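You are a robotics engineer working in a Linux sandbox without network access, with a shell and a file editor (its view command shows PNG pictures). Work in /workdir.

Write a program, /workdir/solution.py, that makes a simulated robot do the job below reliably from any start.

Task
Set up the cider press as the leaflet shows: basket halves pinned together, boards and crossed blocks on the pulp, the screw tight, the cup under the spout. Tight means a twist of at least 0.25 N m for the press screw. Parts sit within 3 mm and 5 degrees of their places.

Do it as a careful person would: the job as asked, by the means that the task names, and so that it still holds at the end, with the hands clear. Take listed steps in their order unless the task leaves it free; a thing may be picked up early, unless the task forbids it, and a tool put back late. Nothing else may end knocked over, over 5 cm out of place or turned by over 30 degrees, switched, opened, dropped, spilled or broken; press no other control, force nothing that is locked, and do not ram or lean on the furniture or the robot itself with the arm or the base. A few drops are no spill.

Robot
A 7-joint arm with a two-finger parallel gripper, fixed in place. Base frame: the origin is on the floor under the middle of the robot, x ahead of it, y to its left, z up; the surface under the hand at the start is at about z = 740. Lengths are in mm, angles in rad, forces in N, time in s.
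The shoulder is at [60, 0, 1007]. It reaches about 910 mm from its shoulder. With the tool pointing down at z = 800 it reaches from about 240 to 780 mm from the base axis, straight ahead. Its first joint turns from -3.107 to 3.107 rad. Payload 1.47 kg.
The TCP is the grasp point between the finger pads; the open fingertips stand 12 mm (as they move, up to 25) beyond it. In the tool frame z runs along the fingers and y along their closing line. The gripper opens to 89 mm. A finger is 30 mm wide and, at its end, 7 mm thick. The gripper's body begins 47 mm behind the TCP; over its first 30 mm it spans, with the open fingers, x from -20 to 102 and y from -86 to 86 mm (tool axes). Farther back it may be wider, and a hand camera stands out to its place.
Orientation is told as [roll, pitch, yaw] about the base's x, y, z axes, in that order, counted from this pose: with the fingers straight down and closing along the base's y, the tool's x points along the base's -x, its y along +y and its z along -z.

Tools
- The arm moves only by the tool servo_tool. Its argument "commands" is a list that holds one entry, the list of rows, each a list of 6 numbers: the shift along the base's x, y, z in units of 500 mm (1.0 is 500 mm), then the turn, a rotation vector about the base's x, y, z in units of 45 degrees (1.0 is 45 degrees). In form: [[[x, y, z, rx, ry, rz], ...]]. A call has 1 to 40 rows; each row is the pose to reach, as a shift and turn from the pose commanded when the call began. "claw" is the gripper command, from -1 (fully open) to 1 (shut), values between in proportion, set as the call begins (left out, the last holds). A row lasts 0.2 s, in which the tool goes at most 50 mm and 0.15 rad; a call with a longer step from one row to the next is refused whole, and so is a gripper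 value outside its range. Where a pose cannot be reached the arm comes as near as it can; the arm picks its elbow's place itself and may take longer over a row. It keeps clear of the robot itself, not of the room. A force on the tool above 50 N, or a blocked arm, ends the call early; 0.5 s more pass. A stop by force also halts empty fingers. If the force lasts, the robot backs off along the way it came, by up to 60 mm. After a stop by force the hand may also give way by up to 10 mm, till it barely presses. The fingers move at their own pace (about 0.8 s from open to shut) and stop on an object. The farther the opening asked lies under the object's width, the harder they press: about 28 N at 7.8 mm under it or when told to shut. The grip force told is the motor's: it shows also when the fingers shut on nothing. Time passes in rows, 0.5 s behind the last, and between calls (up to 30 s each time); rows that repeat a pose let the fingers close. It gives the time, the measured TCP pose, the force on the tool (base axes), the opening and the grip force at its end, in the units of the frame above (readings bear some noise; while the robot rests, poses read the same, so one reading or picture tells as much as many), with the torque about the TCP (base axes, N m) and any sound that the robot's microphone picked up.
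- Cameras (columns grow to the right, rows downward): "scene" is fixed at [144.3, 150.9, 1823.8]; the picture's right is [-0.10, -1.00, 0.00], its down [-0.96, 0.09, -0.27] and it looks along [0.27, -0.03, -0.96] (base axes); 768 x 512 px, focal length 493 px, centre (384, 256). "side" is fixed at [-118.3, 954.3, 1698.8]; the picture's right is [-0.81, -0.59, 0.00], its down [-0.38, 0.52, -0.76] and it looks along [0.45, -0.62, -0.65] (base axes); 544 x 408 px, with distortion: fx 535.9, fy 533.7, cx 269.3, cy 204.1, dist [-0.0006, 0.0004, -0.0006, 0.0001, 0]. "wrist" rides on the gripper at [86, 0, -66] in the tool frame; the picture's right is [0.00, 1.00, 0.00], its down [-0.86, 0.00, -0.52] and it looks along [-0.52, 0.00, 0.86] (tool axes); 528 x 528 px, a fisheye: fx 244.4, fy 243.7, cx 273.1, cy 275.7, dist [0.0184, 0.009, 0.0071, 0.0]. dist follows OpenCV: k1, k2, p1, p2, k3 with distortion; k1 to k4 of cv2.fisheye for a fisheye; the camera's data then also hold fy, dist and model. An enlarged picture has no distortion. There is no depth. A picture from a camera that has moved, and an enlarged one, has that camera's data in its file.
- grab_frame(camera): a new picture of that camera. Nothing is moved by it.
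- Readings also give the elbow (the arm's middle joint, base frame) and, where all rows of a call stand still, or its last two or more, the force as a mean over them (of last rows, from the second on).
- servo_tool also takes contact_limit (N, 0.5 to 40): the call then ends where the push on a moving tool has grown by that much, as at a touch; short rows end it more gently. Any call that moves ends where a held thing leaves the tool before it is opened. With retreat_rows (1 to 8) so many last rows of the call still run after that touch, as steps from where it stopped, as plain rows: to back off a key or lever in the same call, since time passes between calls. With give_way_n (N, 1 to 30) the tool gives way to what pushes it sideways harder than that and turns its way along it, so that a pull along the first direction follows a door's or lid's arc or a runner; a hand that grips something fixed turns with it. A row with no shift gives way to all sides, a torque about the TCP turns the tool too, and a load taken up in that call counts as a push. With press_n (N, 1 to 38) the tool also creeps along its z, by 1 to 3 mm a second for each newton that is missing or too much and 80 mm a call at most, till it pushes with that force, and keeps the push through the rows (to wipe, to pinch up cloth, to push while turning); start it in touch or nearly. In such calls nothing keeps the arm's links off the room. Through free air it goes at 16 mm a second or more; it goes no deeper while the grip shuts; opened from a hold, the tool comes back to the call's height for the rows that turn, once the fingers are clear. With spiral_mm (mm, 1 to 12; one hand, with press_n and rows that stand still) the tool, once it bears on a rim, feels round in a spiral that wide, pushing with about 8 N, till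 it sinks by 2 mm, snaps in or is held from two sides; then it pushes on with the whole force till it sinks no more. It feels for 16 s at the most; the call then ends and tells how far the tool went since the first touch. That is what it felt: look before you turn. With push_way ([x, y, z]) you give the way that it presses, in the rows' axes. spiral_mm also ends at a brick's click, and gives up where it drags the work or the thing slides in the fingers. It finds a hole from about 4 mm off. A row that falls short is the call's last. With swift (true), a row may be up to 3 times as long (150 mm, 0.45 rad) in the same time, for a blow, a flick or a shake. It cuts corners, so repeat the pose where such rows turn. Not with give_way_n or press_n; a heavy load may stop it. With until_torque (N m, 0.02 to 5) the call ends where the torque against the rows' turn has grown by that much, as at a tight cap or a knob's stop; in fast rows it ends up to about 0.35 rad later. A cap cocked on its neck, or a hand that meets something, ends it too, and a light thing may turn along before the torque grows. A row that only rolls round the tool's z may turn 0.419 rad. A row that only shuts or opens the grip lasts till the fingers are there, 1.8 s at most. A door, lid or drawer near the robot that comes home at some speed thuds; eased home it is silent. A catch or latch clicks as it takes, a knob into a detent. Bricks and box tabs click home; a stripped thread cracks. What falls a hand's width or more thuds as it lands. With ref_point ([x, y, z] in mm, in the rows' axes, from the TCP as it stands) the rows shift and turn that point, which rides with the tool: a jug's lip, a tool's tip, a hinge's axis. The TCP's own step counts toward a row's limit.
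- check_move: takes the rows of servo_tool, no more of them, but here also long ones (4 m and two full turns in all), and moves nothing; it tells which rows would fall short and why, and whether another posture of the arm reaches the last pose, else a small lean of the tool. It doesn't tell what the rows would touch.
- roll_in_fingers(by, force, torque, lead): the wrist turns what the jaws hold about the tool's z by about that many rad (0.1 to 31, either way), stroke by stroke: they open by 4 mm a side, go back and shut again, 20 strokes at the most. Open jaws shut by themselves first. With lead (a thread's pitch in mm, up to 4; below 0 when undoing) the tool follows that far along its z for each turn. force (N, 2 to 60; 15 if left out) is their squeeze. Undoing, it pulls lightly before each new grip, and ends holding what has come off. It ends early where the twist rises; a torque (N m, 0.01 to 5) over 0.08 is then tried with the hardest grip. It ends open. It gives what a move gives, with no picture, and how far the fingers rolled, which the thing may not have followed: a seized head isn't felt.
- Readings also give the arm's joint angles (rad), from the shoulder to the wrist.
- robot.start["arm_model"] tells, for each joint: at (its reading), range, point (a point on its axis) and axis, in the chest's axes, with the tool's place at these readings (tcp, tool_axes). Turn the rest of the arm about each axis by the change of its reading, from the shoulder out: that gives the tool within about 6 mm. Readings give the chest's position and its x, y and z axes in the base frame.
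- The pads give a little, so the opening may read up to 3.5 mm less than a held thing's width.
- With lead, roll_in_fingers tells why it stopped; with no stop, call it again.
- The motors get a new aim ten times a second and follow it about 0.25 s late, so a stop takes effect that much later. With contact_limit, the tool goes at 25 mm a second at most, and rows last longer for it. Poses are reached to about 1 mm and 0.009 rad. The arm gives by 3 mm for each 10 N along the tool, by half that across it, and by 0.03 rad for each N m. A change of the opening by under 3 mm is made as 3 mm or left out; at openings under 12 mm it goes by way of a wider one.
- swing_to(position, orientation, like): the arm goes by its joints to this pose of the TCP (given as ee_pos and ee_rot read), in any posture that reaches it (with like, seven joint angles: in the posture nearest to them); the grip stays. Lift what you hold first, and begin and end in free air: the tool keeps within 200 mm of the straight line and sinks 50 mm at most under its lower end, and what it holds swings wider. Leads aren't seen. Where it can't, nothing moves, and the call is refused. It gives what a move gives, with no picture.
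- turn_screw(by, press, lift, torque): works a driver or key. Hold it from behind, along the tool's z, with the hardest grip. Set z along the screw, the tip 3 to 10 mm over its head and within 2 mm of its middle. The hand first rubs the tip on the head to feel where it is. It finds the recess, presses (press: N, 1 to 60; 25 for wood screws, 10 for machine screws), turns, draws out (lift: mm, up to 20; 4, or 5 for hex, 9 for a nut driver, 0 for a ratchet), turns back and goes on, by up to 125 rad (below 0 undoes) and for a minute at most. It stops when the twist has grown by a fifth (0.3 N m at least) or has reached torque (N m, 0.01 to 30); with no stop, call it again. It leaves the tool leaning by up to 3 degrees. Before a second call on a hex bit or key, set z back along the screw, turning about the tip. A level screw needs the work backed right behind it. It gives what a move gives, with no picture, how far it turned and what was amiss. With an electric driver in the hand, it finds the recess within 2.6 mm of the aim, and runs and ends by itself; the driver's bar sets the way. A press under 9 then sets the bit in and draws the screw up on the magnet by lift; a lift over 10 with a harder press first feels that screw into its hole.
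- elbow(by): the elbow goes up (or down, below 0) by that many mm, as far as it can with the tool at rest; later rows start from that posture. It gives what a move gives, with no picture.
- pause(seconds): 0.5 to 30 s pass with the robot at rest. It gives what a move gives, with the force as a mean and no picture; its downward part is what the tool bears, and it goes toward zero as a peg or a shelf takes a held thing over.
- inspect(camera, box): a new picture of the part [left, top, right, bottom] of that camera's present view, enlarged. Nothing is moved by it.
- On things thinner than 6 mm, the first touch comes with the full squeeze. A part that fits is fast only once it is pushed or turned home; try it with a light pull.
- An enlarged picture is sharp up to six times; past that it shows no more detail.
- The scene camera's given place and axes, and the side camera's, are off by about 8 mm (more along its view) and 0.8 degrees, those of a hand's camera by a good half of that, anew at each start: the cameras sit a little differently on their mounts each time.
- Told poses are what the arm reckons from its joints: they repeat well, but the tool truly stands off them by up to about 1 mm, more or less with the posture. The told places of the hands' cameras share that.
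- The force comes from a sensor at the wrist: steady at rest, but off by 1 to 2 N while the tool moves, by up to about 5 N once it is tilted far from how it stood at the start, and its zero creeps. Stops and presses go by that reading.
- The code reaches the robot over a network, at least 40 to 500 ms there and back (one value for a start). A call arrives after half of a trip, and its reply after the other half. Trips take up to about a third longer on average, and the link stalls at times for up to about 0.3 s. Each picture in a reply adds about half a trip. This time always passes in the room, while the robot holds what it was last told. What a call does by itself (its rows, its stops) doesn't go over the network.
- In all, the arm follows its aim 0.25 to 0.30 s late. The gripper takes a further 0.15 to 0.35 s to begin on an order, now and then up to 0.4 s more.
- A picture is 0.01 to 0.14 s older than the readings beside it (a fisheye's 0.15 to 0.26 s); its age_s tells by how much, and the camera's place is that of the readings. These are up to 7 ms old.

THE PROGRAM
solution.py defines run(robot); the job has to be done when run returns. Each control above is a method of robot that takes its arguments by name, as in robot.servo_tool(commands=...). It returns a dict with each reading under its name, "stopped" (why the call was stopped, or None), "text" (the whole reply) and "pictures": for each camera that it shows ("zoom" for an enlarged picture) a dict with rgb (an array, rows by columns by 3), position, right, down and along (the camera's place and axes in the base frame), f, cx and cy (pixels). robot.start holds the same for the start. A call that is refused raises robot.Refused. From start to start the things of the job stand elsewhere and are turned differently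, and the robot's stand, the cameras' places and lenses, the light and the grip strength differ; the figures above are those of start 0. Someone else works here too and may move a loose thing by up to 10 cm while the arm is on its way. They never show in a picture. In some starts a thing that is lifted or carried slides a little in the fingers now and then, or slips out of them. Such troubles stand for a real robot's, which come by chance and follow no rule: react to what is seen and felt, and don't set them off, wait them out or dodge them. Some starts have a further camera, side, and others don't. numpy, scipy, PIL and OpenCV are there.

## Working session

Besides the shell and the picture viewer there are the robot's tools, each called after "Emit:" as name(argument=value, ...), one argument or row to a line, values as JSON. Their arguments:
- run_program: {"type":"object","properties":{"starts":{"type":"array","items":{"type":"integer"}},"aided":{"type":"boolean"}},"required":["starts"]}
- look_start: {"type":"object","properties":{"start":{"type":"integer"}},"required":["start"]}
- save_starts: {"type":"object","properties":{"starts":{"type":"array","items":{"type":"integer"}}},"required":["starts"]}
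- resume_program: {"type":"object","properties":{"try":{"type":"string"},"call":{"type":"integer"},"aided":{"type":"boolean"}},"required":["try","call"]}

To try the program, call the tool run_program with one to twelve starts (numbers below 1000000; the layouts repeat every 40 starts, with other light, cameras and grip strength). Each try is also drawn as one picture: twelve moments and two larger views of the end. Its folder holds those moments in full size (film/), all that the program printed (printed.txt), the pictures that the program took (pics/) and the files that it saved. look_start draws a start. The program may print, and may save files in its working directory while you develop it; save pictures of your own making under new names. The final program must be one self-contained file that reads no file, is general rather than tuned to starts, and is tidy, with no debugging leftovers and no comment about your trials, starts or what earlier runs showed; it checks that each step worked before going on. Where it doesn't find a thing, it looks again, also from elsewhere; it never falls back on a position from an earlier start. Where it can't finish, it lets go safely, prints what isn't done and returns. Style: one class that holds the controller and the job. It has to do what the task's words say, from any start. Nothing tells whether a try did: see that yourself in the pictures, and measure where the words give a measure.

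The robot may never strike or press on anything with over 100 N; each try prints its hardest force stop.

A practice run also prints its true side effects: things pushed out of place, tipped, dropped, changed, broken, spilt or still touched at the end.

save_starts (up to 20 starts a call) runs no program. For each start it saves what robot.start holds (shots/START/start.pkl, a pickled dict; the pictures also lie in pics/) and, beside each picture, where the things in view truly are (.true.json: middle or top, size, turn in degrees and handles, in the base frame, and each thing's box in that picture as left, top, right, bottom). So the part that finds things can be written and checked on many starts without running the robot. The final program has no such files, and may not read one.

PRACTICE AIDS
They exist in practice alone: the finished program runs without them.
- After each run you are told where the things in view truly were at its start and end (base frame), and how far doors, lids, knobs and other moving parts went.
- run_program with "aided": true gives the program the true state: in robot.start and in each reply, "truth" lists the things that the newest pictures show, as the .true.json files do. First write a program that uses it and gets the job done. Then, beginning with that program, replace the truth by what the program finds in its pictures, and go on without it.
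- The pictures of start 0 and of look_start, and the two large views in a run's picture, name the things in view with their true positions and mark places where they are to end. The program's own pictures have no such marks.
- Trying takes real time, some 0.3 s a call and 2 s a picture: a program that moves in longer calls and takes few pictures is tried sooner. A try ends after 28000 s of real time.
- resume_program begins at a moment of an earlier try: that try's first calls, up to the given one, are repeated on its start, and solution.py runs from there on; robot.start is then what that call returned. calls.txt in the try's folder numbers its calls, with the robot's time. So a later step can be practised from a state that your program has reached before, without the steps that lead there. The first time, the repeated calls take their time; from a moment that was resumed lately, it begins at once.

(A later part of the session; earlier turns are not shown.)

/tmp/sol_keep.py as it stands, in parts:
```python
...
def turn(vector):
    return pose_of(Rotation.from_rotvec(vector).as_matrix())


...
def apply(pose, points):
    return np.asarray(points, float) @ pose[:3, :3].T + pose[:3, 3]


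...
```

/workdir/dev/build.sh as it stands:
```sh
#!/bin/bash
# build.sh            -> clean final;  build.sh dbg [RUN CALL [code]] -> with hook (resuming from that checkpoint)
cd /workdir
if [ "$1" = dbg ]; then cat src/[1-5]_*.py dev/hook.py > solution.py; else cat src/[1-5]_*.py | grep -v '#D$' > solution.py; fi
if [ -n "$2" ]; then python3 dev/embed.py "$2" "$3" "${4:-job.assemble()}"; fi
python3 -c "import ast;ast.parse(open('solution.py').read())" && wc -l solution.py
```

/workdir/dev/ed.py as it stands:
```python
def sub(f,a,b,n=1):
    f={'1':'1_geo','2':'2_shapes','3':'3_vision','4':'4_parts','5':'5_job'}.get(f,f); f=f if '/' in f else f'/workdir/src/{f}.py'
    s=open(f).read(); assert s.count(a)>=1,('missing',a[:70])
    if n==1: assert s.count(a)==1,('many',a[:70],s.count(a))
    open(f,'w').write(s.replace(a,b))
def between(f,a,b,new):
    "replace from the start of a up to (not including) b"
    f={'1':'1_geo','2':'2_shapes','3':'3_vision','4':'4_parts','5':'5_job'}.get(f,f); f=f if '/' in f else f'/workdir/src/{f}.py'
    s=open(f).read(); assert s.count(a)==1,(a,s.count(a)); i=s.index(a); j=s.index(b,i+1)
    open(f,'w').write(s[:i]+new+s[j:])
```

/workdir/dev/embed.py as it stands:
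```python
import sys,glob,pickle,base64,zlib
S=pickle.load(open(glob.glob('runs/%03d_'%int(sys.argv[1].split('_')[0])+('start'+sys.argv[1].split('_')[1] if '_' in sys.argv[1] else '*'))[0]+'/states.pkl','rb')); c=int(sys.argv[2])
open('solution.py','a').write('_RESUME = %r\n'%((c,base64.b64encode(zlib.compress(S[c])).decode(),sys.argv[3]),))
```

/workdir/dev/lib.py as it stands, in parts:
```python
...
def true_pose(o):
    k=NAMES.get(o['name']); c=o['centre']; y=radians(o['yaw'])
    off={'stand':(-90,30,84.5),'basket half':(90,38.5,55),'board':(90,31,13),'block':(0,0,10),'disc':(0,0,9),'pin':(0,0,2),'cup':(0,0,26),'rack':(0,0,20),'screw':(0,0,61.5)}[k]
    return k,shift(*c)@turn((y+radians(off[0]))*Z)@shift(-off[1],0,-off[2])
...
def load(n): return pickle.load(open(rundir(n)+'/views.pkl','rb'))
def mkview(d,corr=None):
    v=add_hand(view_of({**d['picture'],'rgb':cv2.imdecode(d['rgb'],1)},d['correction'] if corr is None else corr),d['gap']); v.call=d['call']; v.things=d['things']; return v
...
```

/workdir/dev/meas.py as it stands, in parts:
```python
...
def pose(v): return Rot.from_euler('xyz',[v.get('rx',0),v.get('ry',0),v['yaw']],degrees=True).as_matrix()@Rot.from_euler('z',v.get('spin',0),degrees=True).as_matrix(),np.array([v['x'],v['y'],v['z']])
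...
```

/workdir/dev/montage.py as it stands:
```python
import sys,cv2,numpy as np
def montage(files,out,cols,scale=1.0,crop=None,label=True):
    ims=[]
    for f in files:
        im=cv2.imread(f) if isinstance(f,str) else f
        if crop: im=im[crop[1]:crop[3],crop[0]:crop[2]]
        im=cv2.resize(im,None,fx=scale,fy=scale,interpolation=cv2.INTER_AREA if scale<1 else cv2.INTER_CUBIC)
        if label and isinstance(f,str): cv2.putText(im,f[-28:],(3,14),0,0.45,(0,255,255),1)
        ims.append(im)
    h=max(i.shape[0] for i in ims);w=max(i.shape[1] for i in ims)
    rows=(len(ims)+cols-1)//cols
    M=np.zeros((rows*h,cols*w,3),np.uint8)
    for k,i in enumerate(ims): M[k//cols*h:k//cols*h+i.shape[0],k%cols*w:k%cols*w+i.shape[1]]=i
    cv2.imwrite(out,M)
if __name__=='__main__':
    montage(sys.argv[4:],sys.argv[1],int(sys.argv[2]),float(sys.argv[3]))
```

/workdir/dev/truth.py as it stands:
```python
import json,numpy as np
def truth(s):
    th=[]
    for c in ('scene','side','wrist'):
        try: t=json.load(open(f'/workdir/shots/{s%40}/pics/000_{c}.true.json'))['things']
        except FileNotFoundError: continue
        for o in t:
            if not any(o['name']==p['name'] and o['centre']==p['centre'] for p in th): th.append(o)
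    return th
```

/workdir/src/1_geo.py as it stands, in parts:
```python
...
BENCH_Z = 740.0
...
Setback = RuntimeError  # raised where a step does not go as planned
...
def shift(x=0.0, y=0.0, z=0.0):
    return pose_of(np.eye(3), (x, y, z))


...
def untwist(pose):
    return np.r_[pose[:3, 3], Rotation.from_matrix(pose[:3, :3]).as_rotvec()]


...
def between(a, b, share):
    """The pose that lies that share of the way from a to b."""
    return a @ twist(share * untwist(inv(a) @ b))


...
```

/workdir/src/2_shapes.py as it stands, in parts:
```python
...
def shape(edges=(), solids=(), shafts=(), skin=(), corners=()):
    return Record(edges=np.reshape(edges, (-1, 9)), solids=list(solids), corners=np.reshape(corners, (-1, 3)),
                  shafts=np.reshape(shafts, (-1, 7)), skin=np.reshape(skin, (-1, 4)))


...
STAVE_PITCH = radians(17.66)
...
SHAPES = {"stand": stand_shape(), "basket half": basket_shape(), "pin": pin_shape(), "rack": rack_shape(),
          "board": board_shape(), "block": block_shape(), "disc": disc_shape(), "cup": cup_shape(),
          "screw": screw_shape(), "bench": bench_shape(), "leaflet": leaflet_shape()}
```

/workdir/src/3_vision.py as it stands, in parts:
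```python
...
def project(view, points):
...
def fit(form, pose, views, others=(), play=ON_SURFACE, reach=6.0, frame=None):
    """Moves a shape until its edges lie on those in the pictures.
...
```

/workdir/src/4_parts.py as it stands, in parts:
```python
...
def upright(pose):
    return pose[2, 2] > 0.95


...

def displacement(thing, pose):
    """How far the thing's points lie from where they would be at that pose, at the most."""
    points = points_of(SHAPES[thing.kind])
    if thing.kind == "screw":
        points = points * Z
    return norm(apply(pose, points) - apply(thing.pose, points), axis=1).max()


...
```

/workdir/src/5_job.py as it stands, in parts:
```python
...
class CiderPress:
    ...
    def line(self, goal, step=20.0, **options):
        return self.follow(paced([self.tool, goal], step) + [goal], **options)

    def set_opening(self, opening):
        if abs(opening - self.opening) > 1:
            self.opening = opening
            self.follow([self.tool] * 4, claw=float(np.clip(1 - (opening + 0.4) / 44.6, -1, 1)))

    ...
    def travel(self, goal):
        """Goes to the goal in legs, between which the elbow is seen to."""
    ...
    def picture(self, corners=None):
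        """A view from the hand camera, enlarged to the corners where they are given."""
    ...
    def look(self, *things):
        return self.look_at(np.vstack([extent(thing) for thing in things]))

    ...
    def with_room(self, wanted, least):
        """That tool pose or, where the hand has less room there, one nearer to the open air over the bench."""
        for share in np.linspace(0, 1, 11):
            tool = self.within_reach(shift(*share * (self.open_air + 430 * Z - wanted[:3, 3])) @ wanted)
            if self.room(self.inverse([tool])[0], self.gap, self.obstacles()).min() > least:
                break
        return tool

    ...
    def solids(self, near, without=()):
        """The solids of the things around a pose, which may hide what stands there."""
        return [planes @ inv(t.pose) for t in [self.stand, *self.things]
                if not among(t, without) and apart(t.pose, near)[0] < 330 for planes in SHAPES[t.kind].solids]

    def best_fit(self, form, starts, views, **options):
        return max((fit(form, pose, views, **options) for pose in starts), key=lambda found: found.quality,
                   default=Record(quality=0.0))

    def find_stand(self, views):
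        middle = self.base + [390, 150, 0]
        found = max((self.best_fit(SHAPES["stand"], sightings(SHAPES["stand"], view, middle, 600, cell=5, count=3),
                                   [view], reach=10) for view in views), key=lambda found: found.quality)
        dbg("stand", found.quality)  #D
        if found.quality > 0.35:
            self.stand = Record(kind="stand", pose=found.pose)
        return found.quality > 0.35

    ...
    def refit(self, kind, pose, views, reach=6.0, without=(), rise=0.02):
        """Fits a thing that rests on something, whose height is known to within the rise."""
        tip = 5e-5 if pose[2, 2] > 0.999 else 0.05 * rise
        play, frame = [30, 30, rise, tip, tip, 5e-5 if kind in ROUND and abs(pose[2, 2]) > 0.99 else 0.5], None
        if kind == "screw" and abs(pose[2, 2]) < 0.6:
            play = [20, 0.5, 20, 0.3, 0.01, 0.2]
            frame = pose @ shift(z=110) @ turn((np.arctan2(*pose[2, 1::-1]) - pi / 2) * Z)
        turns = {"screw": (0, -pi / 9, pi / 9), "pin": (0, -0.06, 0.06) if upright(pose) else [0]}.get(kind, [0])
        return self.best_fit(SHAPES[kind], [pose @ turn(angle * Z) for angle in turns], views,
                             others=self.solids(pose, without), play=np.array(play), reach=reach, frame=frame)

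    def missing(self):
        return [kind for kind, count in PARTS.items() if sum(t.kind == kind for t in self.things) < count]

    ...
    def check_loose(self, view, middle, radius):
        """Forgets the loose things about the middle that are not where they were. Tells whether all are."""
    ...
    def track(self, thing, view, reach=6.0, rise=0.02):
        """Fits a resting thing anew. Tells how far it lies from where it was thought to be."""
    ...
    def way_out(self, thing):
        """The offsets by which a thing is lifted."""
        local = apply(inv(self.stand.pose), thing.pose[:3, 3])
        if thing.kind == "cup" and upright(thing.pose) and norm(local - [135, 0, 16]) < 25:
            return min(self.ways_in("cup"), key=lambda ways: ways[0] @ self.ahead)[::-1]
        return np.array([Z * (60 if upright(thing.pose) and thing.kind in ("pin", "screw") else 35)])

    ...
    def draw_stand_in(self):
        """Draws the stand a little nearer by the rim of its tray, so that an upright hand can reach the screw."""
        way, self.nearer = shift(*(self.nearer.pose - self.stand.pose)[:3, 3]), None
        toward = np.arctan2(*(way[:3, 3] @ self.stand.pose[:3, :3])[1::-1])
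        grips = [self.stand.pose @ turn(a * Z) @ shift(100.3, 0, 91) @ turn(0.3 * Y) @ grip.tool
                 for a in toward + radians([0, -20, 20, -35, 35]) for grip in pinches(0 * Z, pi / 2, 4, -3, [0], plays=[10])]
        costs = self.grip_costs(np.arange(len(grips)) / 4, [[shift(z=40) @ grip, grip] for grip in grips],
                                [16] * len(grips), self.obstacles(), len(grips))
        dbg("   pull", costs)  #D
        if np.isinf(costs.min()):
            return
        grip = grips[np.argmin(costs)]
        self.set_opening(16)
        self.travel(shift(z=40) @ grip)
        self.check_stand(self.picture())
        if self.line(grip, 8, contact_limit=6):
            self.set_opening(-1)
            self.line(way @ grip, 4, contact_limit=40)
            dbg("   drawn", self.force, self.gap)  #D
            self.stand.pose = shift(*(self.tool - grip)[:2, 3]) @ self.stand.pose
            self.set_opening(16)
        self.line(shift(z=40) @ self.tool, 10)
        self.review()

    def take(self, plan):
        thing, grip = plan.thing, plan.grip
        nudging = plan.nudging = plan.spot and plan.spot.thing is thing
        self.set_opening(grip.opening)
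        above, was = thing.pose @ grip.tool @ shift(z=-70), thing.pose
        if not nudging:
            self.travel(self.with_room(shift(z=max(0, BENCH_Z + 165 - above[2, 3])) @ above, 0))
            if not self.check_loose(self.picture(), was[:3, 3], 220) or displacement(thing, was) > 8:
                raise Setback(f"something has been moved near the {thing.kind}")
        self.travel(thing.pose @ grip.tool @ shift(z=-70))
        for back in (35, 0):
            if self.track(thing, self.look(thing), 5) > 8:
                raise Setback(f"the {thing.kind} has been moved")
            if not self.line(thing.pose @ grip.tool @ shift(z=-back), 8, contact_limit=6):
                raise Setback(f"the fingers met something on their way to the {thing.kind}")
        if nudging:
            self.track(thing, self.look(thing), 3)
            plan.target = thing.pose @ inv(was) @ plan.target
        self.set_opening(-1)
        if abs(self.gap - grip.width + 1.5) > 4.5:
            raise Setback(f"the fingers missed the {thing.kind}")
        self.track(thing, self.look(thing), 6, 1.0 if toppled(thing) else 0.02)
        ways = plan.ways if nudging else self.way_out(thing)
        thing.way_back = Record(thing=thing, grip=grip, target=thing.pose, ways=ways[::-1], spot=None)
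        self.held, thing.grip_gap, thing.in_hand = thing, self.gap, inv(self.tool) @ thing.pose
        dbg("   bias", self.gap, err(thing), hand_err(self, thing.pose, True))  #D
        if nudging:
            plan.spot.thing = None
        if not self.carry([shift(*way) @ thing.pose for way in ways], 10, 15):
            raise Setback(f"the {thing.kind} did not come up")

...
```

```bash
cd /workdir; export OMP_NUM_THREADS=1; python3 dev/final.py 30 2>&1 | cut -c1-330; for s in 93 98 60 62 64 66 68; do echo "== $s"; grep "SETBACK\|SLIP\|HARD\|ELBOW\|NUDGE\|TEXT" runs/030_start$s/dbg.txt | cut -c1-130; done
```

```text
60 bas(-1,1,0) bas(1,0,0) pin(1,1,0) pin(-1,1,0) boa(1,1,0) boa(0,1,0) blo(1,1,0) blo(0,1,0) blo(1,1,0) blo(0,1,0) dis(1,1,0) scr(0,0,-13) cup(0,1,0)
61 bas far bas(0,0,0) pin far pin far boa far boa far blo far blo far blo far blo far dis far scr far cup far
62 bas(-2,-1,0) bas(-1,-1,0) pin(0,0,0) pin(-1,0,0) boa(0,0,0) boa(-1,0,0) blo(-1,0,0) blo(-1,0,0) blo(-1,1,0) blo(-1,0,0) dis(-1,0,0) scr(0,1,-13) cup(0,1,0)
64 bas(-1,0,0) bas(1,0,0) pin(-1,0,0) pin(0,0,0) boa(0,-1,0) boa(-2,0,0) blo(-1,0,0) blo(0,0,0) blo(0,0,0) blo(0,-1,0) dis(0,-1,0) scr(0,0,-13) cup(0,0,0)
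66 bas(-1,-1,0) bas(-1,0,0) pin(-2,-1,0) pin(1,-1,0) boa(0,-1,0) boa(-2,0,0) blo(-1,-1,0) blo(0,0,0) blo(0,0,0) blo(0,-1,0) dis(0,-1,0) scr(0,0,-13) cup(0,-2,0)
68 bas(-1,0,0) bas(1,0,0) pin(0,0,0 y3) pin(-1,0,0) boa(-1,0,0) boa(0,0,0) blo(0,0,0) blo(0,1,0) blo(0,0,0) blo(0,0,0) dis(0,-1,0) scr(0,0,-13) cup(1,0,0)
93 bas(-1,0,0) bas(1,0,0) pin(0,0,0) pin(0,0,0) boa(0,0,0) boa(0,0,0) blo(0,1,0) blo(0,0,0) blo(0,1,0) blo(1,0,0) dis(0,0,0) scr(0,0,-13) cup(1,-1,0)
98 bas(0,0,0) bas(0,-1,0) pin(1,1,0) pin(0,-1,0) boa(0,-1,0) boa(-1,-1,0) blo(1,0,0) blo(1,-1,0) blo(0,-1,0) blo(0,-1,0) dis(0,0,0) scr(0,0,-13) cup(1,-1,0)
== 93
195 SETBACK the board is not where it was
== 98
266 SETBACK the block is not where it was
== 60
 68    SLIP at [346. 708. 925.] gap 0.0
 68 SETBACK the basket half has slipped out
127    ELBOW 168 [ 1.41  0.87 -1.04  1.77  0.49  0.37  0.51] want [ 0.53  0.53  0.    1.72 -0.97  0.53  1.47]
148    SLIP at [ 569.  386. 1084.] gap 0.0
148    TEXT heard: thud
148 SETBACK the basket half has slipped out
188 SETBACK the basket half is not where it was
407    SLIP at [258. 580. 798.] gap 0.0
407 SETBACK the block has slipped out
496 SETBACK the fingers met something on their way to the screw
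== 62
324 SETBACK no free way for the arm
== 64
  0    ELBOW 233 [-1.68 -0.87  0.92  2.11  0.66  1.64  2.21] want [-0.29 -0.39  0.    2.17 -0.    1.36  2.85]
230    ELBOW 113 [ 0.54 -0.82 -0.41  2.51 -0.49  0.89  0.38] want [ 0.   -0.74  0.    2.53 -0.    0.81  0.  ]
285    ELBOW 163 [ 0.01 -0.86  0.71  2.8   0.29  1.13  1.58] want [ 0.74 -0.67  0.    2.8  -0.27  1.12  2.07]
== 66
  0    ELBOW 204 [-1.36 -0.81  0.74  2.02  0.52  1.75  2.44] want [-0.12 -0.47  0.    2.06 -0.    1.56  3.02]
  1    ELBOW 140 [-1.3  -0.57  1.46  1.67  0.02  1.51  1.51] want [ 0.55  0.05  0.    1.64 -0.51  1.65  1.93]
116 SETBACK the basket half is not where it was
264 grip board [30.0 -0.0 38.6 | 0.0 -0.0 90.0] 24 2.79 to [-0.4 0.0 159.0 | 0.0 0.0 180.0] NUDGE 2.5
284 grip board [30.0 -0.0 38.6 | 0.0 -0.0 90.0] 24 2.79 to [-0.4 0.0 159.0 | 0.0 0.0 180.0] NUDGE 3.3
384    ELBOW 124 [ 0.32 -0.49  1.03  2.57 -0.15  0.83  1.64] want [ 1.38 -0.24  0.    2.53 -0.64  0.99  2.03]
405    ELBOW 130 [ 0.86 -0.78 -0.5   2.46 -0.59  0.9   0.45] want [ 0.2  -0.67  0.    2.49 -0.01  0.78  0.01]
440    ELBOW 233 [-2.21 -0.82  1.72  2.84 -0.73 -0.57  2.38] want [-0.54  0.08  0.    2.64 -2.18  0.31 -2.88]
440 SETBACK the fingers met something on their way to the screw
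441    ELBOW 201 [-1.96 -0.69  1.48  2.92 -0.81 -0.43  2.38] want [-0.53 -0.08  0.    2.74 -1.99  0.28 -3.07]
460    SLIP at [ 405. -204.  869.] gap 41.2
460 SETBACK the screw has slipped out
496    ELBOW 154 [-1.38 -1.08  0.43  2.77  0.07  1.59  1.67] want [-0.8  -0.97  0.    2.76 -0.22  1.63  2.1 ]
498    ELBOW 264 [-1.23 -1.3   0.64  2.76  0.34  1.68  1.22] want [-0.3  -1.    0.    2.77 -0.17  1.6   1.97]
498 SETBACK the arm was stopped on its way
== 68
```

```bash
cd /workdir; sed -n 1,75p runs/030_start61/dbg.txt | grep -v "cand\|stand 0\|bench\|missing\|swing" | cut -c1-170
```

```text
  0    ELBOW 281 [-1.49 -1.03  0.79  2.01  0.7   1.91  2.4 ] want [ 0.05 -0.48  0.    2.08  0.    1.54 -3.09]
  1    ELBOW 213 [-1.31 -0.86  1.28  1.69  0.3   1.56  1.28] want [ 0.59  0.02  0.    1.68 -0.51  1.64  1.94]
 12 calibration [-1.81  2.11  7.4 ] [ 3.63 -5.11  6.04] [0.96 0.91 0.91 0.89 0.98] [0.43 0.42 0.34 0.59 0.42]
 36    doubt pin 0.93 0.59 231 [-0.1 -0.3 -0.1 | -0.0 -0.0 -1.5] E(-1.0 -0.9 -0.0) z40.0
 36 CHECKPOINT
 36 grip basket half [66.8 -0.0 108.9 | 0.0 -0.0 90.0] 24 0.74 to [0.2 0.0 84.0 | 0.0 0.0 180.0] 
 42    track basket half 0.79 0.82 394 [-0.1 -0.5 0.0 | 0.0 -0.0 -0.0]
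 44    track basket half 0.78 0.83 383 [0.1 -0.3 -0.0 | 0.0 -0.0 0.0]
 47    track basket half 0.72 0.84 356 [-0.6 0.2 -0.0 | 0.0 -0.0 -0.1]
 47    bias 13.1 E(-1.7 -0.0 -0.0) z-0.0 
 51    held 0.8 0.85 353 [0.2 -0.0 -0.2 | -0.2 -0.4 0.1] 13.1 T(-1.9 -0.7 -0.2) M(-0.2 0.1 -0.3) tilt 0/0
 52    press 0.8 169 [-1.2 0.6 0.0 | 0.0 -0.0 0.0]
 54    held 0.72 0.93 353 [-0.1 0.0 0.1 | 0.2 0.1 0.0] 13.1 T(-2.2 -1.3 0.2) M(-0.2 0.0 -0.1) tilt 0/0
 56    held 0.69 0.93 364 [-0.1 -0.0 0.0 | -0.2 -0.1 -0.0] 13.1 T(-2.0 -1.4 -0.2) M(-0.4 0.3 -0.4) tilt 0/0
 56    short -0.1 [ 0.6 -0.5  1.5] E(-0.5 -0.4 0.0) z83.9
 62    press 0.85 329 [-0.3 -0.9 0.0 | -0.0 -0.0 -0.0]
 63    press 0.82 330 [0.1 -0.1 0.0 | -0.0 -0.0 -0.0]
 63    review basket half 0.86 427 [-1.5 -0.3 -0.0 | -0.0 0.0 0.2] E(-0.8 -0.3 0.0) z84.0
 63 CHECKPOINT
 63 grip basket half [66.8 -0.0 108.9 | 0.0 -0.0 90.0] 24 0.74 to [-0.2 0.0 84.0 | 0.0 0.0 0.0] 
 68    track basket half 0.57 0.68 393 [-0.1 0.1 -0.0 | 0.0 0.0 -0.3]
 70    track basket half 0.61 0.67 386 [0.2 -0.2 -0.0 | 0.0 0.0 -0.0]
 73    track basket half 0.56 0.64 346 [-0.5 0.4 -0.0 | 0.0 0.0 -0.4]
 73    bias 13.1 E(-12.3 -1.9 -0.0) z-0.0 
 76    held 0.54 0.82 359 [-0.4 0.0 1.3 | 0.4 0.2 1.6] 13.1 T(-0.8 0.9 -0.3) M(-1.0 -0.4 1.5) tilt 0/1
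 77    press 0.9 258 [1.1 -0.5 0.0 | 0.0 -0.0 -0.1]
 78    stop stopped in row 8: the force on the tool changed by of 21 [-0.3 1.7 -83.1 | 0.0 0.3 1.1] [-0.2 -0.1 -1.8]
 79    held 0.59 0.81 353 [-0.4 -0.3 -0.7 | -0.8 1.3 -0.9] 13.1 T(0.7 1.0 -1.2) M(0.3 0.2 0.3) tilt 2/2
 80    stop stopped in row 6: the force on the tool changed by of 40 [-1.7 0.0 -51.4 | -0.6 1.4 0.2] [-0.2 -0.4 -0.4]
 81    held 0.6 0.79 352 [-0.1 -0.0 -0.1 | -0.1 0.2 -0.2] 13.1 T(0.3 1.6 -0.9) M(0.5 0.2 0.2) tilt 2/2
 81    short 106.2 [-0.2 -0.4 -0.4] E(-3.4 -12.3 -1.4) z190.2
 82    stop stopped in row 11: the force on the tool changed b of 34 [-2.9 24.4 -86.1 | 5.8 1.6 0.1] [ 0.  -0.1 -1.6]
 83    stop stopped in row 13: the force on the tool changed b of 40 [-1.5 9.7 -47.8 | 2.7 0.7 -0.0] [-0.3 -0.2  0.1]
 83    tipped [-2.9 -2.0 101.5 | -1.3 2.4 -0.1]
 84    held 0.6 0.74 355 [-1.3 -0.2 -0.5 | -0.5 3.8 -0.0] 13.1 T(2.5 1.7 -2.8) M(2.6 0.5 -0.6) tilt 6/6
 84    short 102.9 [-0.3 -0.2  0.1] E(-3.2 -12.3 -2.3) z186.9
 85    stop stopped in row 12: the force on the tool changed b of 32 [-8.5 20.3 -77.9 | 3.5 4.3 -0.1] [-0.1 -0.1 -1.9]
 86    stop stopped in row 22: the force on the tool changed b of 40 [-3.2 8.5 -40.2 | 1.2 1.6 -0.3] [-0.1 -0.3 -0.4]
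 86    tipped [-3.4 -5.5 87.2 | -3.1 5.0 0.3]
 87    held 0.66 0.69 342 [-1.3 -0.0 -0.5 | -0.4 4.1 -0.6] 13.1 T(5.3 2.1 -4.1) M(5.5 0.7 -1.6) tilt 9/9
 87    short 89.0 [-0.1 -0.3 -0.4] E(-3.3 -12.3 -2.2) z173.0
 88    stop stopped in row 10: the force on the tool changed b of 27 [-13.1 15.4 -63.5 | 2.0 6.1 -0.8] [-0.4  0.  -2.2]
 89    stop stopped in row 9: the force on the tool changed by of 40 [-10.1 8.3 -56.5 | 1.2 4.4 -0.6] [-0.8 -0.9  0.2]
 89    tipped [-4.2 -8.8 87.7 | -5.3 5.9 0.7]
 90    held 0.65 0.73 332 [-0.4 0.1 -0.2 | -0.2 2.1 0.0] 13.1 T(6.2 2.2 -4.9) M(6.9 0.9 -2.1) tilt 10/10
 90    short 88.5 [-0.8 -0.9  0.2] E(-3.2 -11.8 -2.2) z172.5
 91    stop stopped in row 9: the force on the tool changed by of 26 [-14.5 14.9 -62.7 | 1.3 6.3 -0.6] [ 0.3  0.  -2.3]
 92    stop stopped in row 8: the force on the tool changed by of 40 [-10.7 10.5 -56.3 | 0.5 4.9 -0.3] [-1.2 -0.5 -0.1]
 92    tipped [-5.4 -9.3 88.5 | -5.8 6.7 0.5]
 93    held 0.67 0.72 321 [-0.0 0.0 -0.2 | -0.0 1.1 -0.0] 13.7 T(7.3 2.0 -5.6) M(7.9 1.0 -2.4) tilt 10/9
 93    short 89.0 [-1.2 -0.5 -0.1] E(-3.0 -12.0 -2.2) z173.0
 94    stop stopped in row 9: the force on the tool changed by of 26 [-16.1 14.2 -63.3 | 1.1 5.7 -0.7] [-1.   0.3 -1.8]
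 95    stop stopped in row 8: the force on the tool changed by of 40 [-14.5 10.1 -55.1 | 0.3 4.3 -0.4] [-0.5  0.7 -1.1]
 95    tipped [-5.4 -8.9 89.7 | -5.3 6.9 0.6]
 96    held 0.65 0.71 329 [0.0 -0.0 -0.2 | -0.0 0.8 -0.2] 13.7 T(8.1 2.1 -6.2) M(8.8 0.9 -2.7) tilt 9/9
 96    short 89.9 [-0.5  0.7 -1.1] E(-3.1 -12.0 -2.3) z173.9
 97    stop stopped in row 10: the force on the tool changed b of 26 [-16.5 13.5 -61.9 | 0.8 4.8 -0.3] [-0.6 -0.1 -1.3]
 98    stop stopped in row 8: the force on the tool changed by of 40 [-13.6 12.7 -55.1 | 0.5 3.7 -0.6] [-0.2  0.6 -1.2]
 98    tipped [-3.7 -7.7 88.8 | -4.4 6.7 0.7]
 99    held 0.65 0.75 319 [-0.1 -0.1 -0.1 | -0.1 2.1 0.3] 13.7 T(9.3 1.5 -6.9) M(10.4 1.0 -3.3) tilt 10/9
 99    short 89.2 [-0.2  0.6 -1.2] E(-2.4 -11.6 -2.1) z173.2
100    stop stopped in row 9: the force on the tool changed by of 26 [-18.9 13.1 -62.1 | 0.6 5.3 0.0] [-0.2  0.1 -2.3]
101    stop stopped in row 9: the force on the tool changed by of 40 [-15.7 4.3 -55.4 | 0.1 4.2 -0.1] [-1.1 -0.1 -0.8]
```

```bash
cd /workdir; export OMP_NUM_THREADS=1; cat > /tmp/s.py <<'EOF'
import sys; sys.path.insert(0,'/workdir/dev')
from lib import *
import lib
for run in sys.argv[1:]:
  V=load(run); n=0
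  for d in V:
    halves=[(p,h) for k,p,h in d['things'] if k=='basket half']
    if not halves or d['call']>130: continue
    v=None
    for o in d['truth']:
        if o['name']!='basket half' or o.get('tilt',0)>3: continue
        _,T=true_pose(o)
        if v is None: v=mkview(d)
        px=project(v,apply(T,[[38,0,55]]))[0]
        if not (0<px[0]<v.image.shape[1] and 0<px[1]<v.image.shape[0]) or norm(v.pose[:3,3]-T[:3,3])>420 or T[2,3]>745: continue
        R=[fit(SHAPES['basket half'],T@turn(k*STAVE_PITCH*Z),[v],(),np.array([30,30,.02,5e-5,5e-5,.5]),5) for k in (0,-1,1)]
        print(run,d['call'],' '.join('%.2f/%.2f/%.2f/%d'%(r.quality,r.edges,r.colour,r.count) for r in R))
EOF
python3 /tmp/s.py 30_61 30_66 30_60| head -50; grep -n "def fit" -A42 src/3_vision.py
```

```text
30_61 40 0.79/0.81/0.92/407 0.60/0.64/0.81/406 0.62/0.66/0.79/424
30_61 42 0.75/0.78/0.84/404 0.55/0.60/0.74/413 0.52/0.56/0.72/435
30_61 44 0.75/0.78/0.84/389 0.54/0.59/0.71/402 0.52/0.57/0.71/407
30_61 47 0.71/0.75/0.84/349 0.50/0.55/0.73/349 0.48/0.53/0.70/352
30_61 54 0.67/0.69/0.92/181 0.71/0.73/0.91/162 0.66/0.68/0.91/196
30_61 56 0.73/0.74/0.93/185 0.74/0.76/0.92/180 0.68/0.70/0.92/202
30_61 66 0.77/0.80/0.87/413 0.59/0.63/0.79/440 0.62/0.67/0.78/406
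30_61 68 0.70/0.76/0.74/407 0.52/0.59/0.64/440 0.52/0.58/0.66/392
30_61 70 0.69/0.75/0.74/405 0.54/0.60/0.68/437 0.55/0.61/0.65/387
30_61 73 0.66/0.71/0.76/349 0.65/0.70/0.75/324 0.51/0.57/0.64/350
30_61 115 0.63/0.68/0.77/297 0.66/0.71/0.77/301 0.58/0.63/0.72/306
30_66 87 0.75/0.76/0.96/425 0.57/0.59/0.88/429 0.51/0.54/0.85/444
30_66 89 0.74/0.77/0.87/425 0.59/0.63/0.79/429 0.54/0.58/0.77/444
30_66 91 0.70/0.73/0.85/389 0.55/0.59/0.76/412 0.54/0.58/0.77/406
30_66 94 0.63/0.67/0.80/354 0.46/0.50/0.70/366 0.44/0.48/0.72/342
30_66 112 0.78/0.81/0.87/412 0.59/0.64/0.76/422 0.59/0.63/0.82/411
30_66 114 0.74/0.80/0.76/412 0.55/0.61/0.68/422 0.56/0.62/0.72/412
30_66 116 0.69/0.73/0.79/290 0.49/0.55/0.68/282 0.46/0.52/0.63/326
30_60 59 0.90/0.91/0.98/390 0.65/0.68/0.88/366 0.65/0.68/0.85/402
30_60 61 0.77/0.79/0.90/392 0.54/0.57/0.79/367 0.56/0.60/0.80/406
30_60 63 0.74/0.77/0.86/370 0.54/0.58/0.78/352 0.55/0.59/0.76/336
30_60 66 0.72/0.79/0.70/333 0.56/0.63/0.63/321 0.62/0.70/0.62/289
30_60 79 0.86/0.87/0.95/495 0.68/0.70/0.90/515 0.62/0.65/0.83/547
30_60 81 0.87/0.89/0.92/499 0.63/0.67/0.80/464 0.61/0.66/0.79/523
30_60 85 0.84/0.86/0.94/550 0.63/0.65/0.86/591 0.65/0.68/0.86/502
30_60 87 0.88/0.89/0.95/459 0.56/0.59/0.85/453 0.56/0.59/0.84/472
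30_60 94 0.87/0.89/0.94/370 0.79/0.81/0.92/286 0.63/0.66/0.82/389
30_60 96 0.85/0.87/0.93/370 0.75/0.77/0.91/283 0.57/0.60/0.81/390
30_60 98 0.81/0.85/0.85/354 0.69/0.73/0.82/271 0.56/0.60/0.75/371
30_60 101 0.74/0.83/0.64/323 0.62/0.71/0.62/249 0.55/0.62/0.63/344
30_60 118 0.84/0.84/0.99/413 0.67/0.68/0.93/388 0.66/0.68/0.88/454
30_60 120 0.77/0.80/0.91/414 0.58/0.60/0.85/390 0.59/0.62/0.83/452
30_60 122 0.68/0.69/0.97/393 0.54/0.56/0.92/367 0.61/0.64/0.87/388
30_60 125 0.67/0.68/0.93/332 0.57/0.59/0.86/321 0.58/0.61/0.84/320
164:def fit(form, pose, views, others=(), play=ON_SURFACE, reach=6.0, frame=None):
165-    """Moves a shape until its edges lie on those in the pictures.
166-
167-    play tells how freely it may shift along and turn about the axes of frame (level and through
168-    its middle, if not given). The result's quality, from 0 to 1, tells how well edges and colours match.
169-    """
170-    others = list(others)
171-    if frame is None:
172-        frame = shift(*apply(pose, form.edges[:, :3].mean(axis=0)))
173-    start, drift = inv(frame) @ pose, np.zeros(6)
174-    for stage, width in enumerate((1.6 * reach, max(reach / 3, 1.5), max(reach / 6, 1.5), 1.2, 1.0)):
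175-        if stage < 2:
176-            seen = [(view, visible_edges(view, form, pose, others)) for view in views]
177-            seen = [(view, edges) for view, edges in seen if len(edges)]
178-            if sum(len(edges) for _, edges in seen) < 16:
179-                return Record(pose=pose, quality=0.0, edges=0.0, colour=0.0, alone=0.0, count=0)
180-        scans = [scan(view, edges, pose, width) for view, edges in seen]
181-        if stage == 0:
182-            drift += best_twist(scans, frame, play, reach)
183-        else:
184-            offsets, weights = np.hstack([nearest_edges(s) for s in scans])
185-            rows = np.vstack([leverage(s, frame) for s in scans])
186-            tolerance = scans[0].offsets[-1] / 3
187-            drift += solve(rows, offsets, weights, play, drift, tolerance)
188-        pose = frame @ twist(drift) @ start
189-    edges = np.mean(weights * (np.abs(offsets) < 1.7 * tolerance))
190-    colour, alone = colour_match(form, pose, views, others)
191-    return Record(pose=pose, quality=edges * (0.7 + 0.3 * colour), edges=edges, colour=colour, alone=alone,
192-                  count=len(weights))
193-
194-
195-def colour_match(form, pose, views, others):
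196-    """How well a shape has its colours, and how free of wood it is round about, each from 0 to 1."""
197-    placed, matches = moved(pose, form), []
198-    for view in views:
199-        skin = placed.skin[in_picture(view, project(view, placed.skin[:, :3]))]
200-        skin = skin[~hidden(skin[:, :3], view.pose[:3, 3], placed.solids + view.hand + others)]
201-        if len(skin):
202-            found = colours(view, project(view, skin[None, :, :3]))[:, 0]
203-            matches += zip(skin[:, 3] == NOT_WOOD, found[skin[:, 3].astype(int), np.arange(len(skin))])
204-    own, halo = ([match for outer, match in matches if outer == wanted] for wanted in (False, True))
205-    return np.mean(own) if own else 0.7, np.mean(halo) if halo else 1.0
206-
```

```bash
cd /workdir; f() { awk -v a=$2 -v b=$3 '$1>=a && $1<=b' runs/030_start$1/dbg.txt | grep -v "cand\|stand 0\|bench\|missing \[\]\|  press\|CHECK" | cut -c1-165; echo; }; f 66 432 470; f 66 490 500; f 62 315 326; f 60 490 497
```

```text
432    review block 0.0 0 [-0.0 -0.0 0.0 | 0.0 0.0 0.0] E(-0.8 0.9 0.0) z185.0
432    review block 0.0 0 [0.0 0.0 0.0 | -0.0 0.0 0.0] E(-0.2 -0.1 0.0) z185.0
432    review disc 0.82 168 [-0.9 0.1 -0.0 | -0.0 0.0 -0.0] E(0.5 0.2 0.0) z225.0
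432 grip screw [-7.4 1.7 120.9 | -5.5 -49.8 -11.9] 63 1.93 to [0.0 0.0 162.0 | 0.0 0.0 0.0] 
437    track screw 0.55 0.9 172 [0.4 -0.8 -0.7 | 0.1 -0.3 -13.7]
439    track screw 0.81 0.97 159 [0.5 1.0 0.2 | 0.3 -0.2 -15.4]
440    ELBOW 233 [-2.21 -0.82  1.72  2.84 -0.73 -0.57  2.38] want [-0.54  0.08  0.    2.64 -2.18  0.31 -2.88]
440    stop stopped in row 9: the force on the tool changed by of 9 [-0.7 -0.7 -3.5 | -1.2 0.1 -0.8] [-1.8 -0.7  1.1]
440 SETBACK the fingers met something on their way to the screw
441    ELBOW 201 [-1.96 -0.69  1.48  2.92 -0.81 -0.43  2.38] want [-0.53 -0.08  0.    2.74 -1.99  0.28 -3.07]
443    swing [ 0.25 -0.01 -0.2  -0.01 -0.21  0.02  0.16] 45.77 None
446    review block 0.0 0 [-0.0 -0.0 0.0 | 0.0 0.0 0.0] E(-0.8 0.9 0.0) z185.0
446    review block 0.0 0 [0.0 0.0 0.0 | -0.0 0.0 0.0] E(-0.2 -0.1 0.0) z185.0
446    review disc 0.84 167 [-0.1 -0.0 -0.0 | -0.0 0.0 -0.0] E(0.4 0.2 0.0) z225.0
446 grip screw [-7.3 -2.1 120.9 | 7.1 -49.7 15.3] 63 1.93 to [0.0 0.0 162.0 | 0.0 0.0 0.0] 
451    doubt screw 0.79 0.96 176 [3.8 2.2 1.6 | 0.3 -2.3 29.1] E(0.4 -0.6 -0.6) z4.7
453    track screw 0.8 0.94 176 [-3.7 1.0 -0.7 | 0.4 1.9 -1.1]
455    track screw 0.82 0.99 165 [0.5 -0.2 0.1 | -0.1 -0.3 4.1]
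458    track screw 0.75 0.75 184 [-3.0 1.3 -1.5 | 0.3 1.7 -1.3]
458    bias 52.8 E(0.2 -1.6 1.3) z6.7 
459    route 1030.0 120 -14 62
460    SLIP at [ 405. -204.  869.] gap 41.2
460 SETBACK the screw has slipped out
467    novel [28.49 10.68  8.99  8.59  8.14  8.04] [ 374. -298.] [1021.  397.] [ 994. -276.] [1024.  592.]
468    swing [-0.44 -0.03  0.39  0.01  0.18 -0.03 -0.14] 45.68 None

490    swing [-0.39 -0.02  0.25 -0.01  0.06  0.04 -0.17] 50.62 None
492    swing [-0.36 -0.03  0.19  0.    0.02  0.   -0.24] 66.89 None
496    ELBOW 154 [-1.38 -1.08  0.43  2.77  0.07  1.59  1.67] want [-0.8  -0.97  0.    2.76 -0.22  1.63  2.1 ]
496    swing [-0.59 -0.11  0.43  0.01  0.29 -0.04 -0.43] 154.23 None
498    ELBOW 264 [-1.23 -1.3   0.64  2.76  0.34  1.68  1.22] want [-0.3  -1.    0.    2.77 -0.17  1.6   1.97]
498    stop None of 18 [125.8 56.0 19.1 | -10.8 -0.5 53.5] [-0.5 -0.1  0.9]
498 SETBACK the arm was stopped on its way
499    swing [-0.99 -0.3   0.61 -0.01  0.46  0.07 -0.75] 266.32 None

318    review board 0.87 48 [-0.3 0.0 -0.0 | -0.0 -0.0 -1.4] E(-0.3 -0.1 -0.0) z159.0
318    review block 0.0 0 [0.0 0.0 -0.0 | -0.0 0.0 -0.0] E(0.7 0.9 -0.0) z185.0
318    review block 0.0 0 [0.0 -0.0 0.0 | -0.0 0.0 0.0] E(0.3 -0.4 -0.0) z185.0
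318    review disc 0.8 172 [-0.6 0.5 -0.0 | -0.0 0.0 -0.0] E(-0.6 0.2 -0.0) z225.0
318 grip screw [-5.9 -6.2 119.5 | 24.2 -56.6 41.8] 63 2.52 to [0.0 0.0 162.0 | 0.0 0.0 0.0] 
320    swing [ 0.69 -0.07 -0.7   0.01 -0.31 -0.03  0.22] 52.74 None
324    doubt screw 0.69 0.95 164 [0.9 0.1 0.3 | 0.1 -0.5 -28.4] E(-0.5 0.3 -0.7) z3.8
324 SETBACK no free way for the arm

493    track screw 0.87 0.69 169 [1.8 -0.8 -1.1 | 0.2 -0.7 -33.7]
495    track screw 0.82 0.7 169 [-1.8 -2.4 0.1 | -1.3 0.7 -0.7]
496    stop stopped in row 8: the force on the tool changed by of 8 [1.1 0.7 -5.2 | -0.8 -0.1 -0.1] [-0.4 -0.8  1.7]
496 SETBACK the fingers met something on their way to the screw
```

```bash
cd /workdir; f() { awk -v a=$2 -v b=$3 '$1>=a && $1<=b' runs/030_start$1/dbg.txt | grep -v "cand\|stand 0\|bench\|missing \[\]\|  press\|CHECK\|swing" | cut -c1-150; echo; }; f 66 108 117; f 66 252 304; f 93 190 195; f 98 262 266
```

```text
109    review basket half 0.78 432 [-0.6 0.2 0.0 | 0.0 0.0 0.2] E(0.3 0.1 0.0) z84.0
109 grip basket half [66.8 0.0 108.9 | -0.0 -0.0 -90.0] 24 0.83 to [-0.2 0.0 84.0 | 0.0 0.0 0.0] 
114    track basket half 0.8 0.77 406 [0.1 -0.3 -0.0 | -0.0 0.0 -0.0]
116    track basket half 0.14 0.16 398 [-1.4 -3.9 -0.0 | -0.0 0.0 3.4]
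116 SETBACK the basket half is not where it was

252    held 0.88 0.98 157 [-0.3 -0.0 0.6 | 0.1 -0.2 0.0] 13.9 T(0.3 0.1 0.1) M(-0.3 -0.1 0.6) tilt 0/1
255    held 0.86 0.97 157 [-0.2 -0.0 0.5 | 0.0 -0.2 0.0] 13.9 T(-0.1 0.3 -0.1) M(-0.3 -0.1 0.5) tilt 0/0
257    held 0.69 1.0 157 [-0.4 0.0 0.4 | 0.0 0.1 -0.1] 13.9 T(0.4 0.4 0.5) M(-0.3 -0.0 0.4) tilt 0/0
257    short 0.5 [-0.2  0.   2.1] E(0.1 0.1 0.5) z159.5
264    review board 0.98 191 [0.0 0.0 -0.0 | 0.0 -0.0 -0.0] E(-0.0 0.4 0.0) z159.0
264    review board 0.98 195 [1.3 0.9 -0.0 | -0.0 -0.0 -0.4] E(-0.6 0.5 0.0) z159.0
264 grip board [30.0 -0.0 38.6 | 0.0 -0.0 90.0] 24 2.79 to [-0.4 0.0 159.0 | 0.0 0.0 180.0] NUDGE 2.5
267    track board 0.97 1.0 161 [0.1 0.3 -0.0 | -0.0 0.0 0.2]
269    track board 0.92 1.0 138 [0.3 -0.4 -0.0 | -0.0 0.0 -0.0]
271    track board 0.95 1.0 106 [-0.1 -0.2 -0.0 | -0.0 -0.0 0.1]
273    track board 0.92 1.0 117 [-0.2 0.5 -0.0 | 0.0 -0.0 0.1]
273    bias 13.9 E(-0.5 0.9 0.0) z159.0 
276    held 0.67 1.0 156 [0.1 -0.0 0.1 | 0.0 -0.3 0.1] 13.9 T(-0.8 0.6 -0.2) M(-0.1 -0.0 0.1) tilt 0/0
278    held 0.66 1.0 156 [0.0 -0.0 0.1 | -0.0 -0.2 0.1] 13.9 T(-0.4 0.9 -0.2) M(-0.1 -0.0 0.1) tilt 0/0
278    short -0.2 [0.1 0.  1.7] E(0.4 0.4 -0.2) z158.8
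284    review board 0.98 191 [-0.0 -0.0 -0.0 | 0.0 -0.0 -0.0] E(0.0 0.5 0.0) z159.0
284    review board 0.99 195 [1.1 1.1 -0.0 | 0.0 -0.0 -1.5] E(-0.5 0.5 0.0) z159.0
284 grip board [30.0 -0.0 38.6 | 0.0 -0.0 90.0] 24 2.79 to [-0.4 0.0 159.0 | 0.0 0.0 180.0] NUDGE 3.3
287    track board 0.93 1.0 155 [0.0 0.2 -0.0 | -0.0 0.0 0.2]
289    track board 0.89 1.0 136 [0.1 -0.1 -0.0 | -0.0 0.0 -0.0]
291    track board 0.92 1.0 112 [0.1 0.3 0.0 | 0.0 -0.0 -0.0]
293    track board 0.87 1.0 113 [-0.2 0.1 0.0 | 0.0 -0.0 -0.6]
293    bias 13.9 E(0.5 0.7 0.0) z159.0 
296    held 0.67 1.0 156 [-0.1 0.1 0.2 | 0.0 -0.2 0.0] 13.9 T(-0.3 -0.7 -0.4) M(-0.2 0.0 0.2) tilt 0/0
298    held 0.69 1.0 157 [-0.0 0.0 0.0 | -0.0 -0.1 -0.0] 13.9 T(0.3 0.0 -0.4) M(-0.0 0.0 0.0) tilt 0/0
298    short -0.4 [-0.7  0.   2.5] E(0.5 1.0 -0.3) z158.6
304    review pin 0.62 130 [-1.3 0.0 -0.0 | 0.0 0.0 -0.6] E(0.3 1.7 0.0) z182.0
304    review board 0.97 191 [0.0 -0.1 -0.0 | 0.0 -0.0 0.0] E(0.0 0.5 0.0) z159.0
304    review board 0.98 195 [0.1 -0.1 -0.0 | 0.0 -0.0 0.2] E(-0.4 0.9 0.0) z159.0
304 grip block [-0.0 -0.0 27.4 | 0.0 -0.0 90.0] 32 2.14 to [0.0 26.0 185.0 | 0.0 0.0 90.0] 

193    track board 0.96 1.0 230 [0.5 0.6 -0.0 | -0.0 -0.0 0.0]
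195    track board 0.12 0.0 195 [6.9 -2.4 0.0 | 0.0 -0.0 1.6]
195 SETBACK the board is not where it was

264    track block 1.0 0.98 83 [0.2 -0.6 0.0 | 0.0 0.0 -0.4]
266    track block 0.18 0.0 79 [-8.7 4.3 0.0 | -0.0 0.0 -0.2]
266 SETBACK the block is not where it was
```

```bash
cd /workdir/dev; cat > /tmp/e.py <<'EOF'
from ed import *
between('5','''    def best_fit(self''','''    def find_stand''','''    def best_fit(self, form, starts, views, favour=0.0, **options):
        """The best of the fits from those poses; the first is ahead by the favour."""
        fits = [fit(form, pose, views, **options) for pose in starts]
        return max(fits, key=lambda found: found.quality + favour * (found is fits[0]), default=Record(quality=0.0))

''')
between('5','''        turns = {"screw": (0''','''    def missing''','''        turns = {"screw": [-pi / 9, pi / 9], "pin": [-0.06, 0.06] * int(upright(pose)),
                 "basket half": [-STAVE_PITCH, STAVE_PITCH] * int(upright(pose) and pose[2, 3] < BENCH_Z + 10)}
        return self.best_fit(SHAPES[kind], [pose @ turn(angle * Z) for angle in [0, *turns.get(kind, [])]], views,
                             0.08 * (kind == "basket half"), others=self.solids(pose, without), play=np.array(play),
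                             reach=reach, frame=frame)

''')
between('5','''        above, was = thing.pose @ grip.tool''','''        self.set_opening(-1)
        if abs(self.gap - grip.width''','''        was = thing.pose

        def before_grip(back):
            return thing.pose @ inv(idle_turn(thing, was)) @ grip.tool @ shift(z=-back)

        if not nudging:
            self.travel(self.with_room(shift(z=max(0, BENCH_Z + 165 - before_grip(70)[2, 3])) @ before_grip(70), 0))
            if not self.check_loose(self.picture(), was[:3, 3], 220) or displacement(thing, was) > 8:
                raise Setback(f"something has been moved near the {thing.kind}")
        self.travel(before_grip(70))
        for back in (35, 0):
            if self.track(thing, self.look(thing), 5) > 8:
                raise Setback(f"the {thing.kind} has been moved")
            if not self.line(before_grip(back), 8, contact_limit=6):
                raise Setback(f"the fingers met something on their way to the {thing.kind}")
        if nudging:
            self.track(thing, self.look(thing), 3)
            plan.target = thing.pose @ inv(was) @ plan.target
''')
sub('5','''        ways = plan.ways if nudging else self.way_out(thing)
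''','''        plan.target = plan.target @ idle_turn(thing, was)
        ways = plan.ways if nudging else self.way_out(thing)
''')
sub('4','''def displacement(thing, pose):''','''def idle_turn(thing, pose):
    """How a screw has turned about its own axis from that pose, which makes no difference to a grip."""
    return turn(untwist(inv(pose) @ thing.pose)[5] * (thing.kind == "screw") * Z)


def displacement(thing, pose):''')
EOF
PYTHONPATH=. python3 /tmp/e.py; cd ..; grep -n "best_fit(" src/5_job.py | cut -c1-170; grep -n "def untwist" -A6 src/1_geo.py
```

```text
284:    def best_fit(self, form, starts, views, favour=0.0, **options):
291:        found = max((self.best_fit(SHAPES["stand"], sightings(SHAPES["stand"], view, middle, 600, cell=5, count=3),
335:        bench = self.best_fit(form, sightings(form, view, corner, 250, (yaw - 0.3, yaw + 0.3), 5), [view], reach=8)
340:        leaflet = self.best_fit(form, [p for p in starts if (p[:3, 3] - middle) @ ahead > 60], [view], reach=8)
372:        return self.best_fit(SHAPES[kind], [pose @ turn(angle * Z) for angle in [0, *turns.get(kind, [])]], views,
594:            found = self.best_fit(SHAPES["stand"], [self.stand.pose, *starts], [wide], reach=8)
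1019:        found = self.best_fit(SHAPES["screw"], starts, [view], others=self.solids(screw.pose, [screw]),
47:def untwist(pose):
48-    return np.r_[pose[:3, 3], Rotation.from_matrix(pose[:3, :3]).as_rotvec()]
49-
50-
51-def apply(pose, points):
52-    return np.asarray(points, float) @ pose[:3, :3].T + pose[:3, 3]
53-
```

```bash
cd /workdir; dev/build.sh dbg; python3 -c "import ast;ast.parse(open('solution.py').read())"
```

```text
2061 solution.py
```

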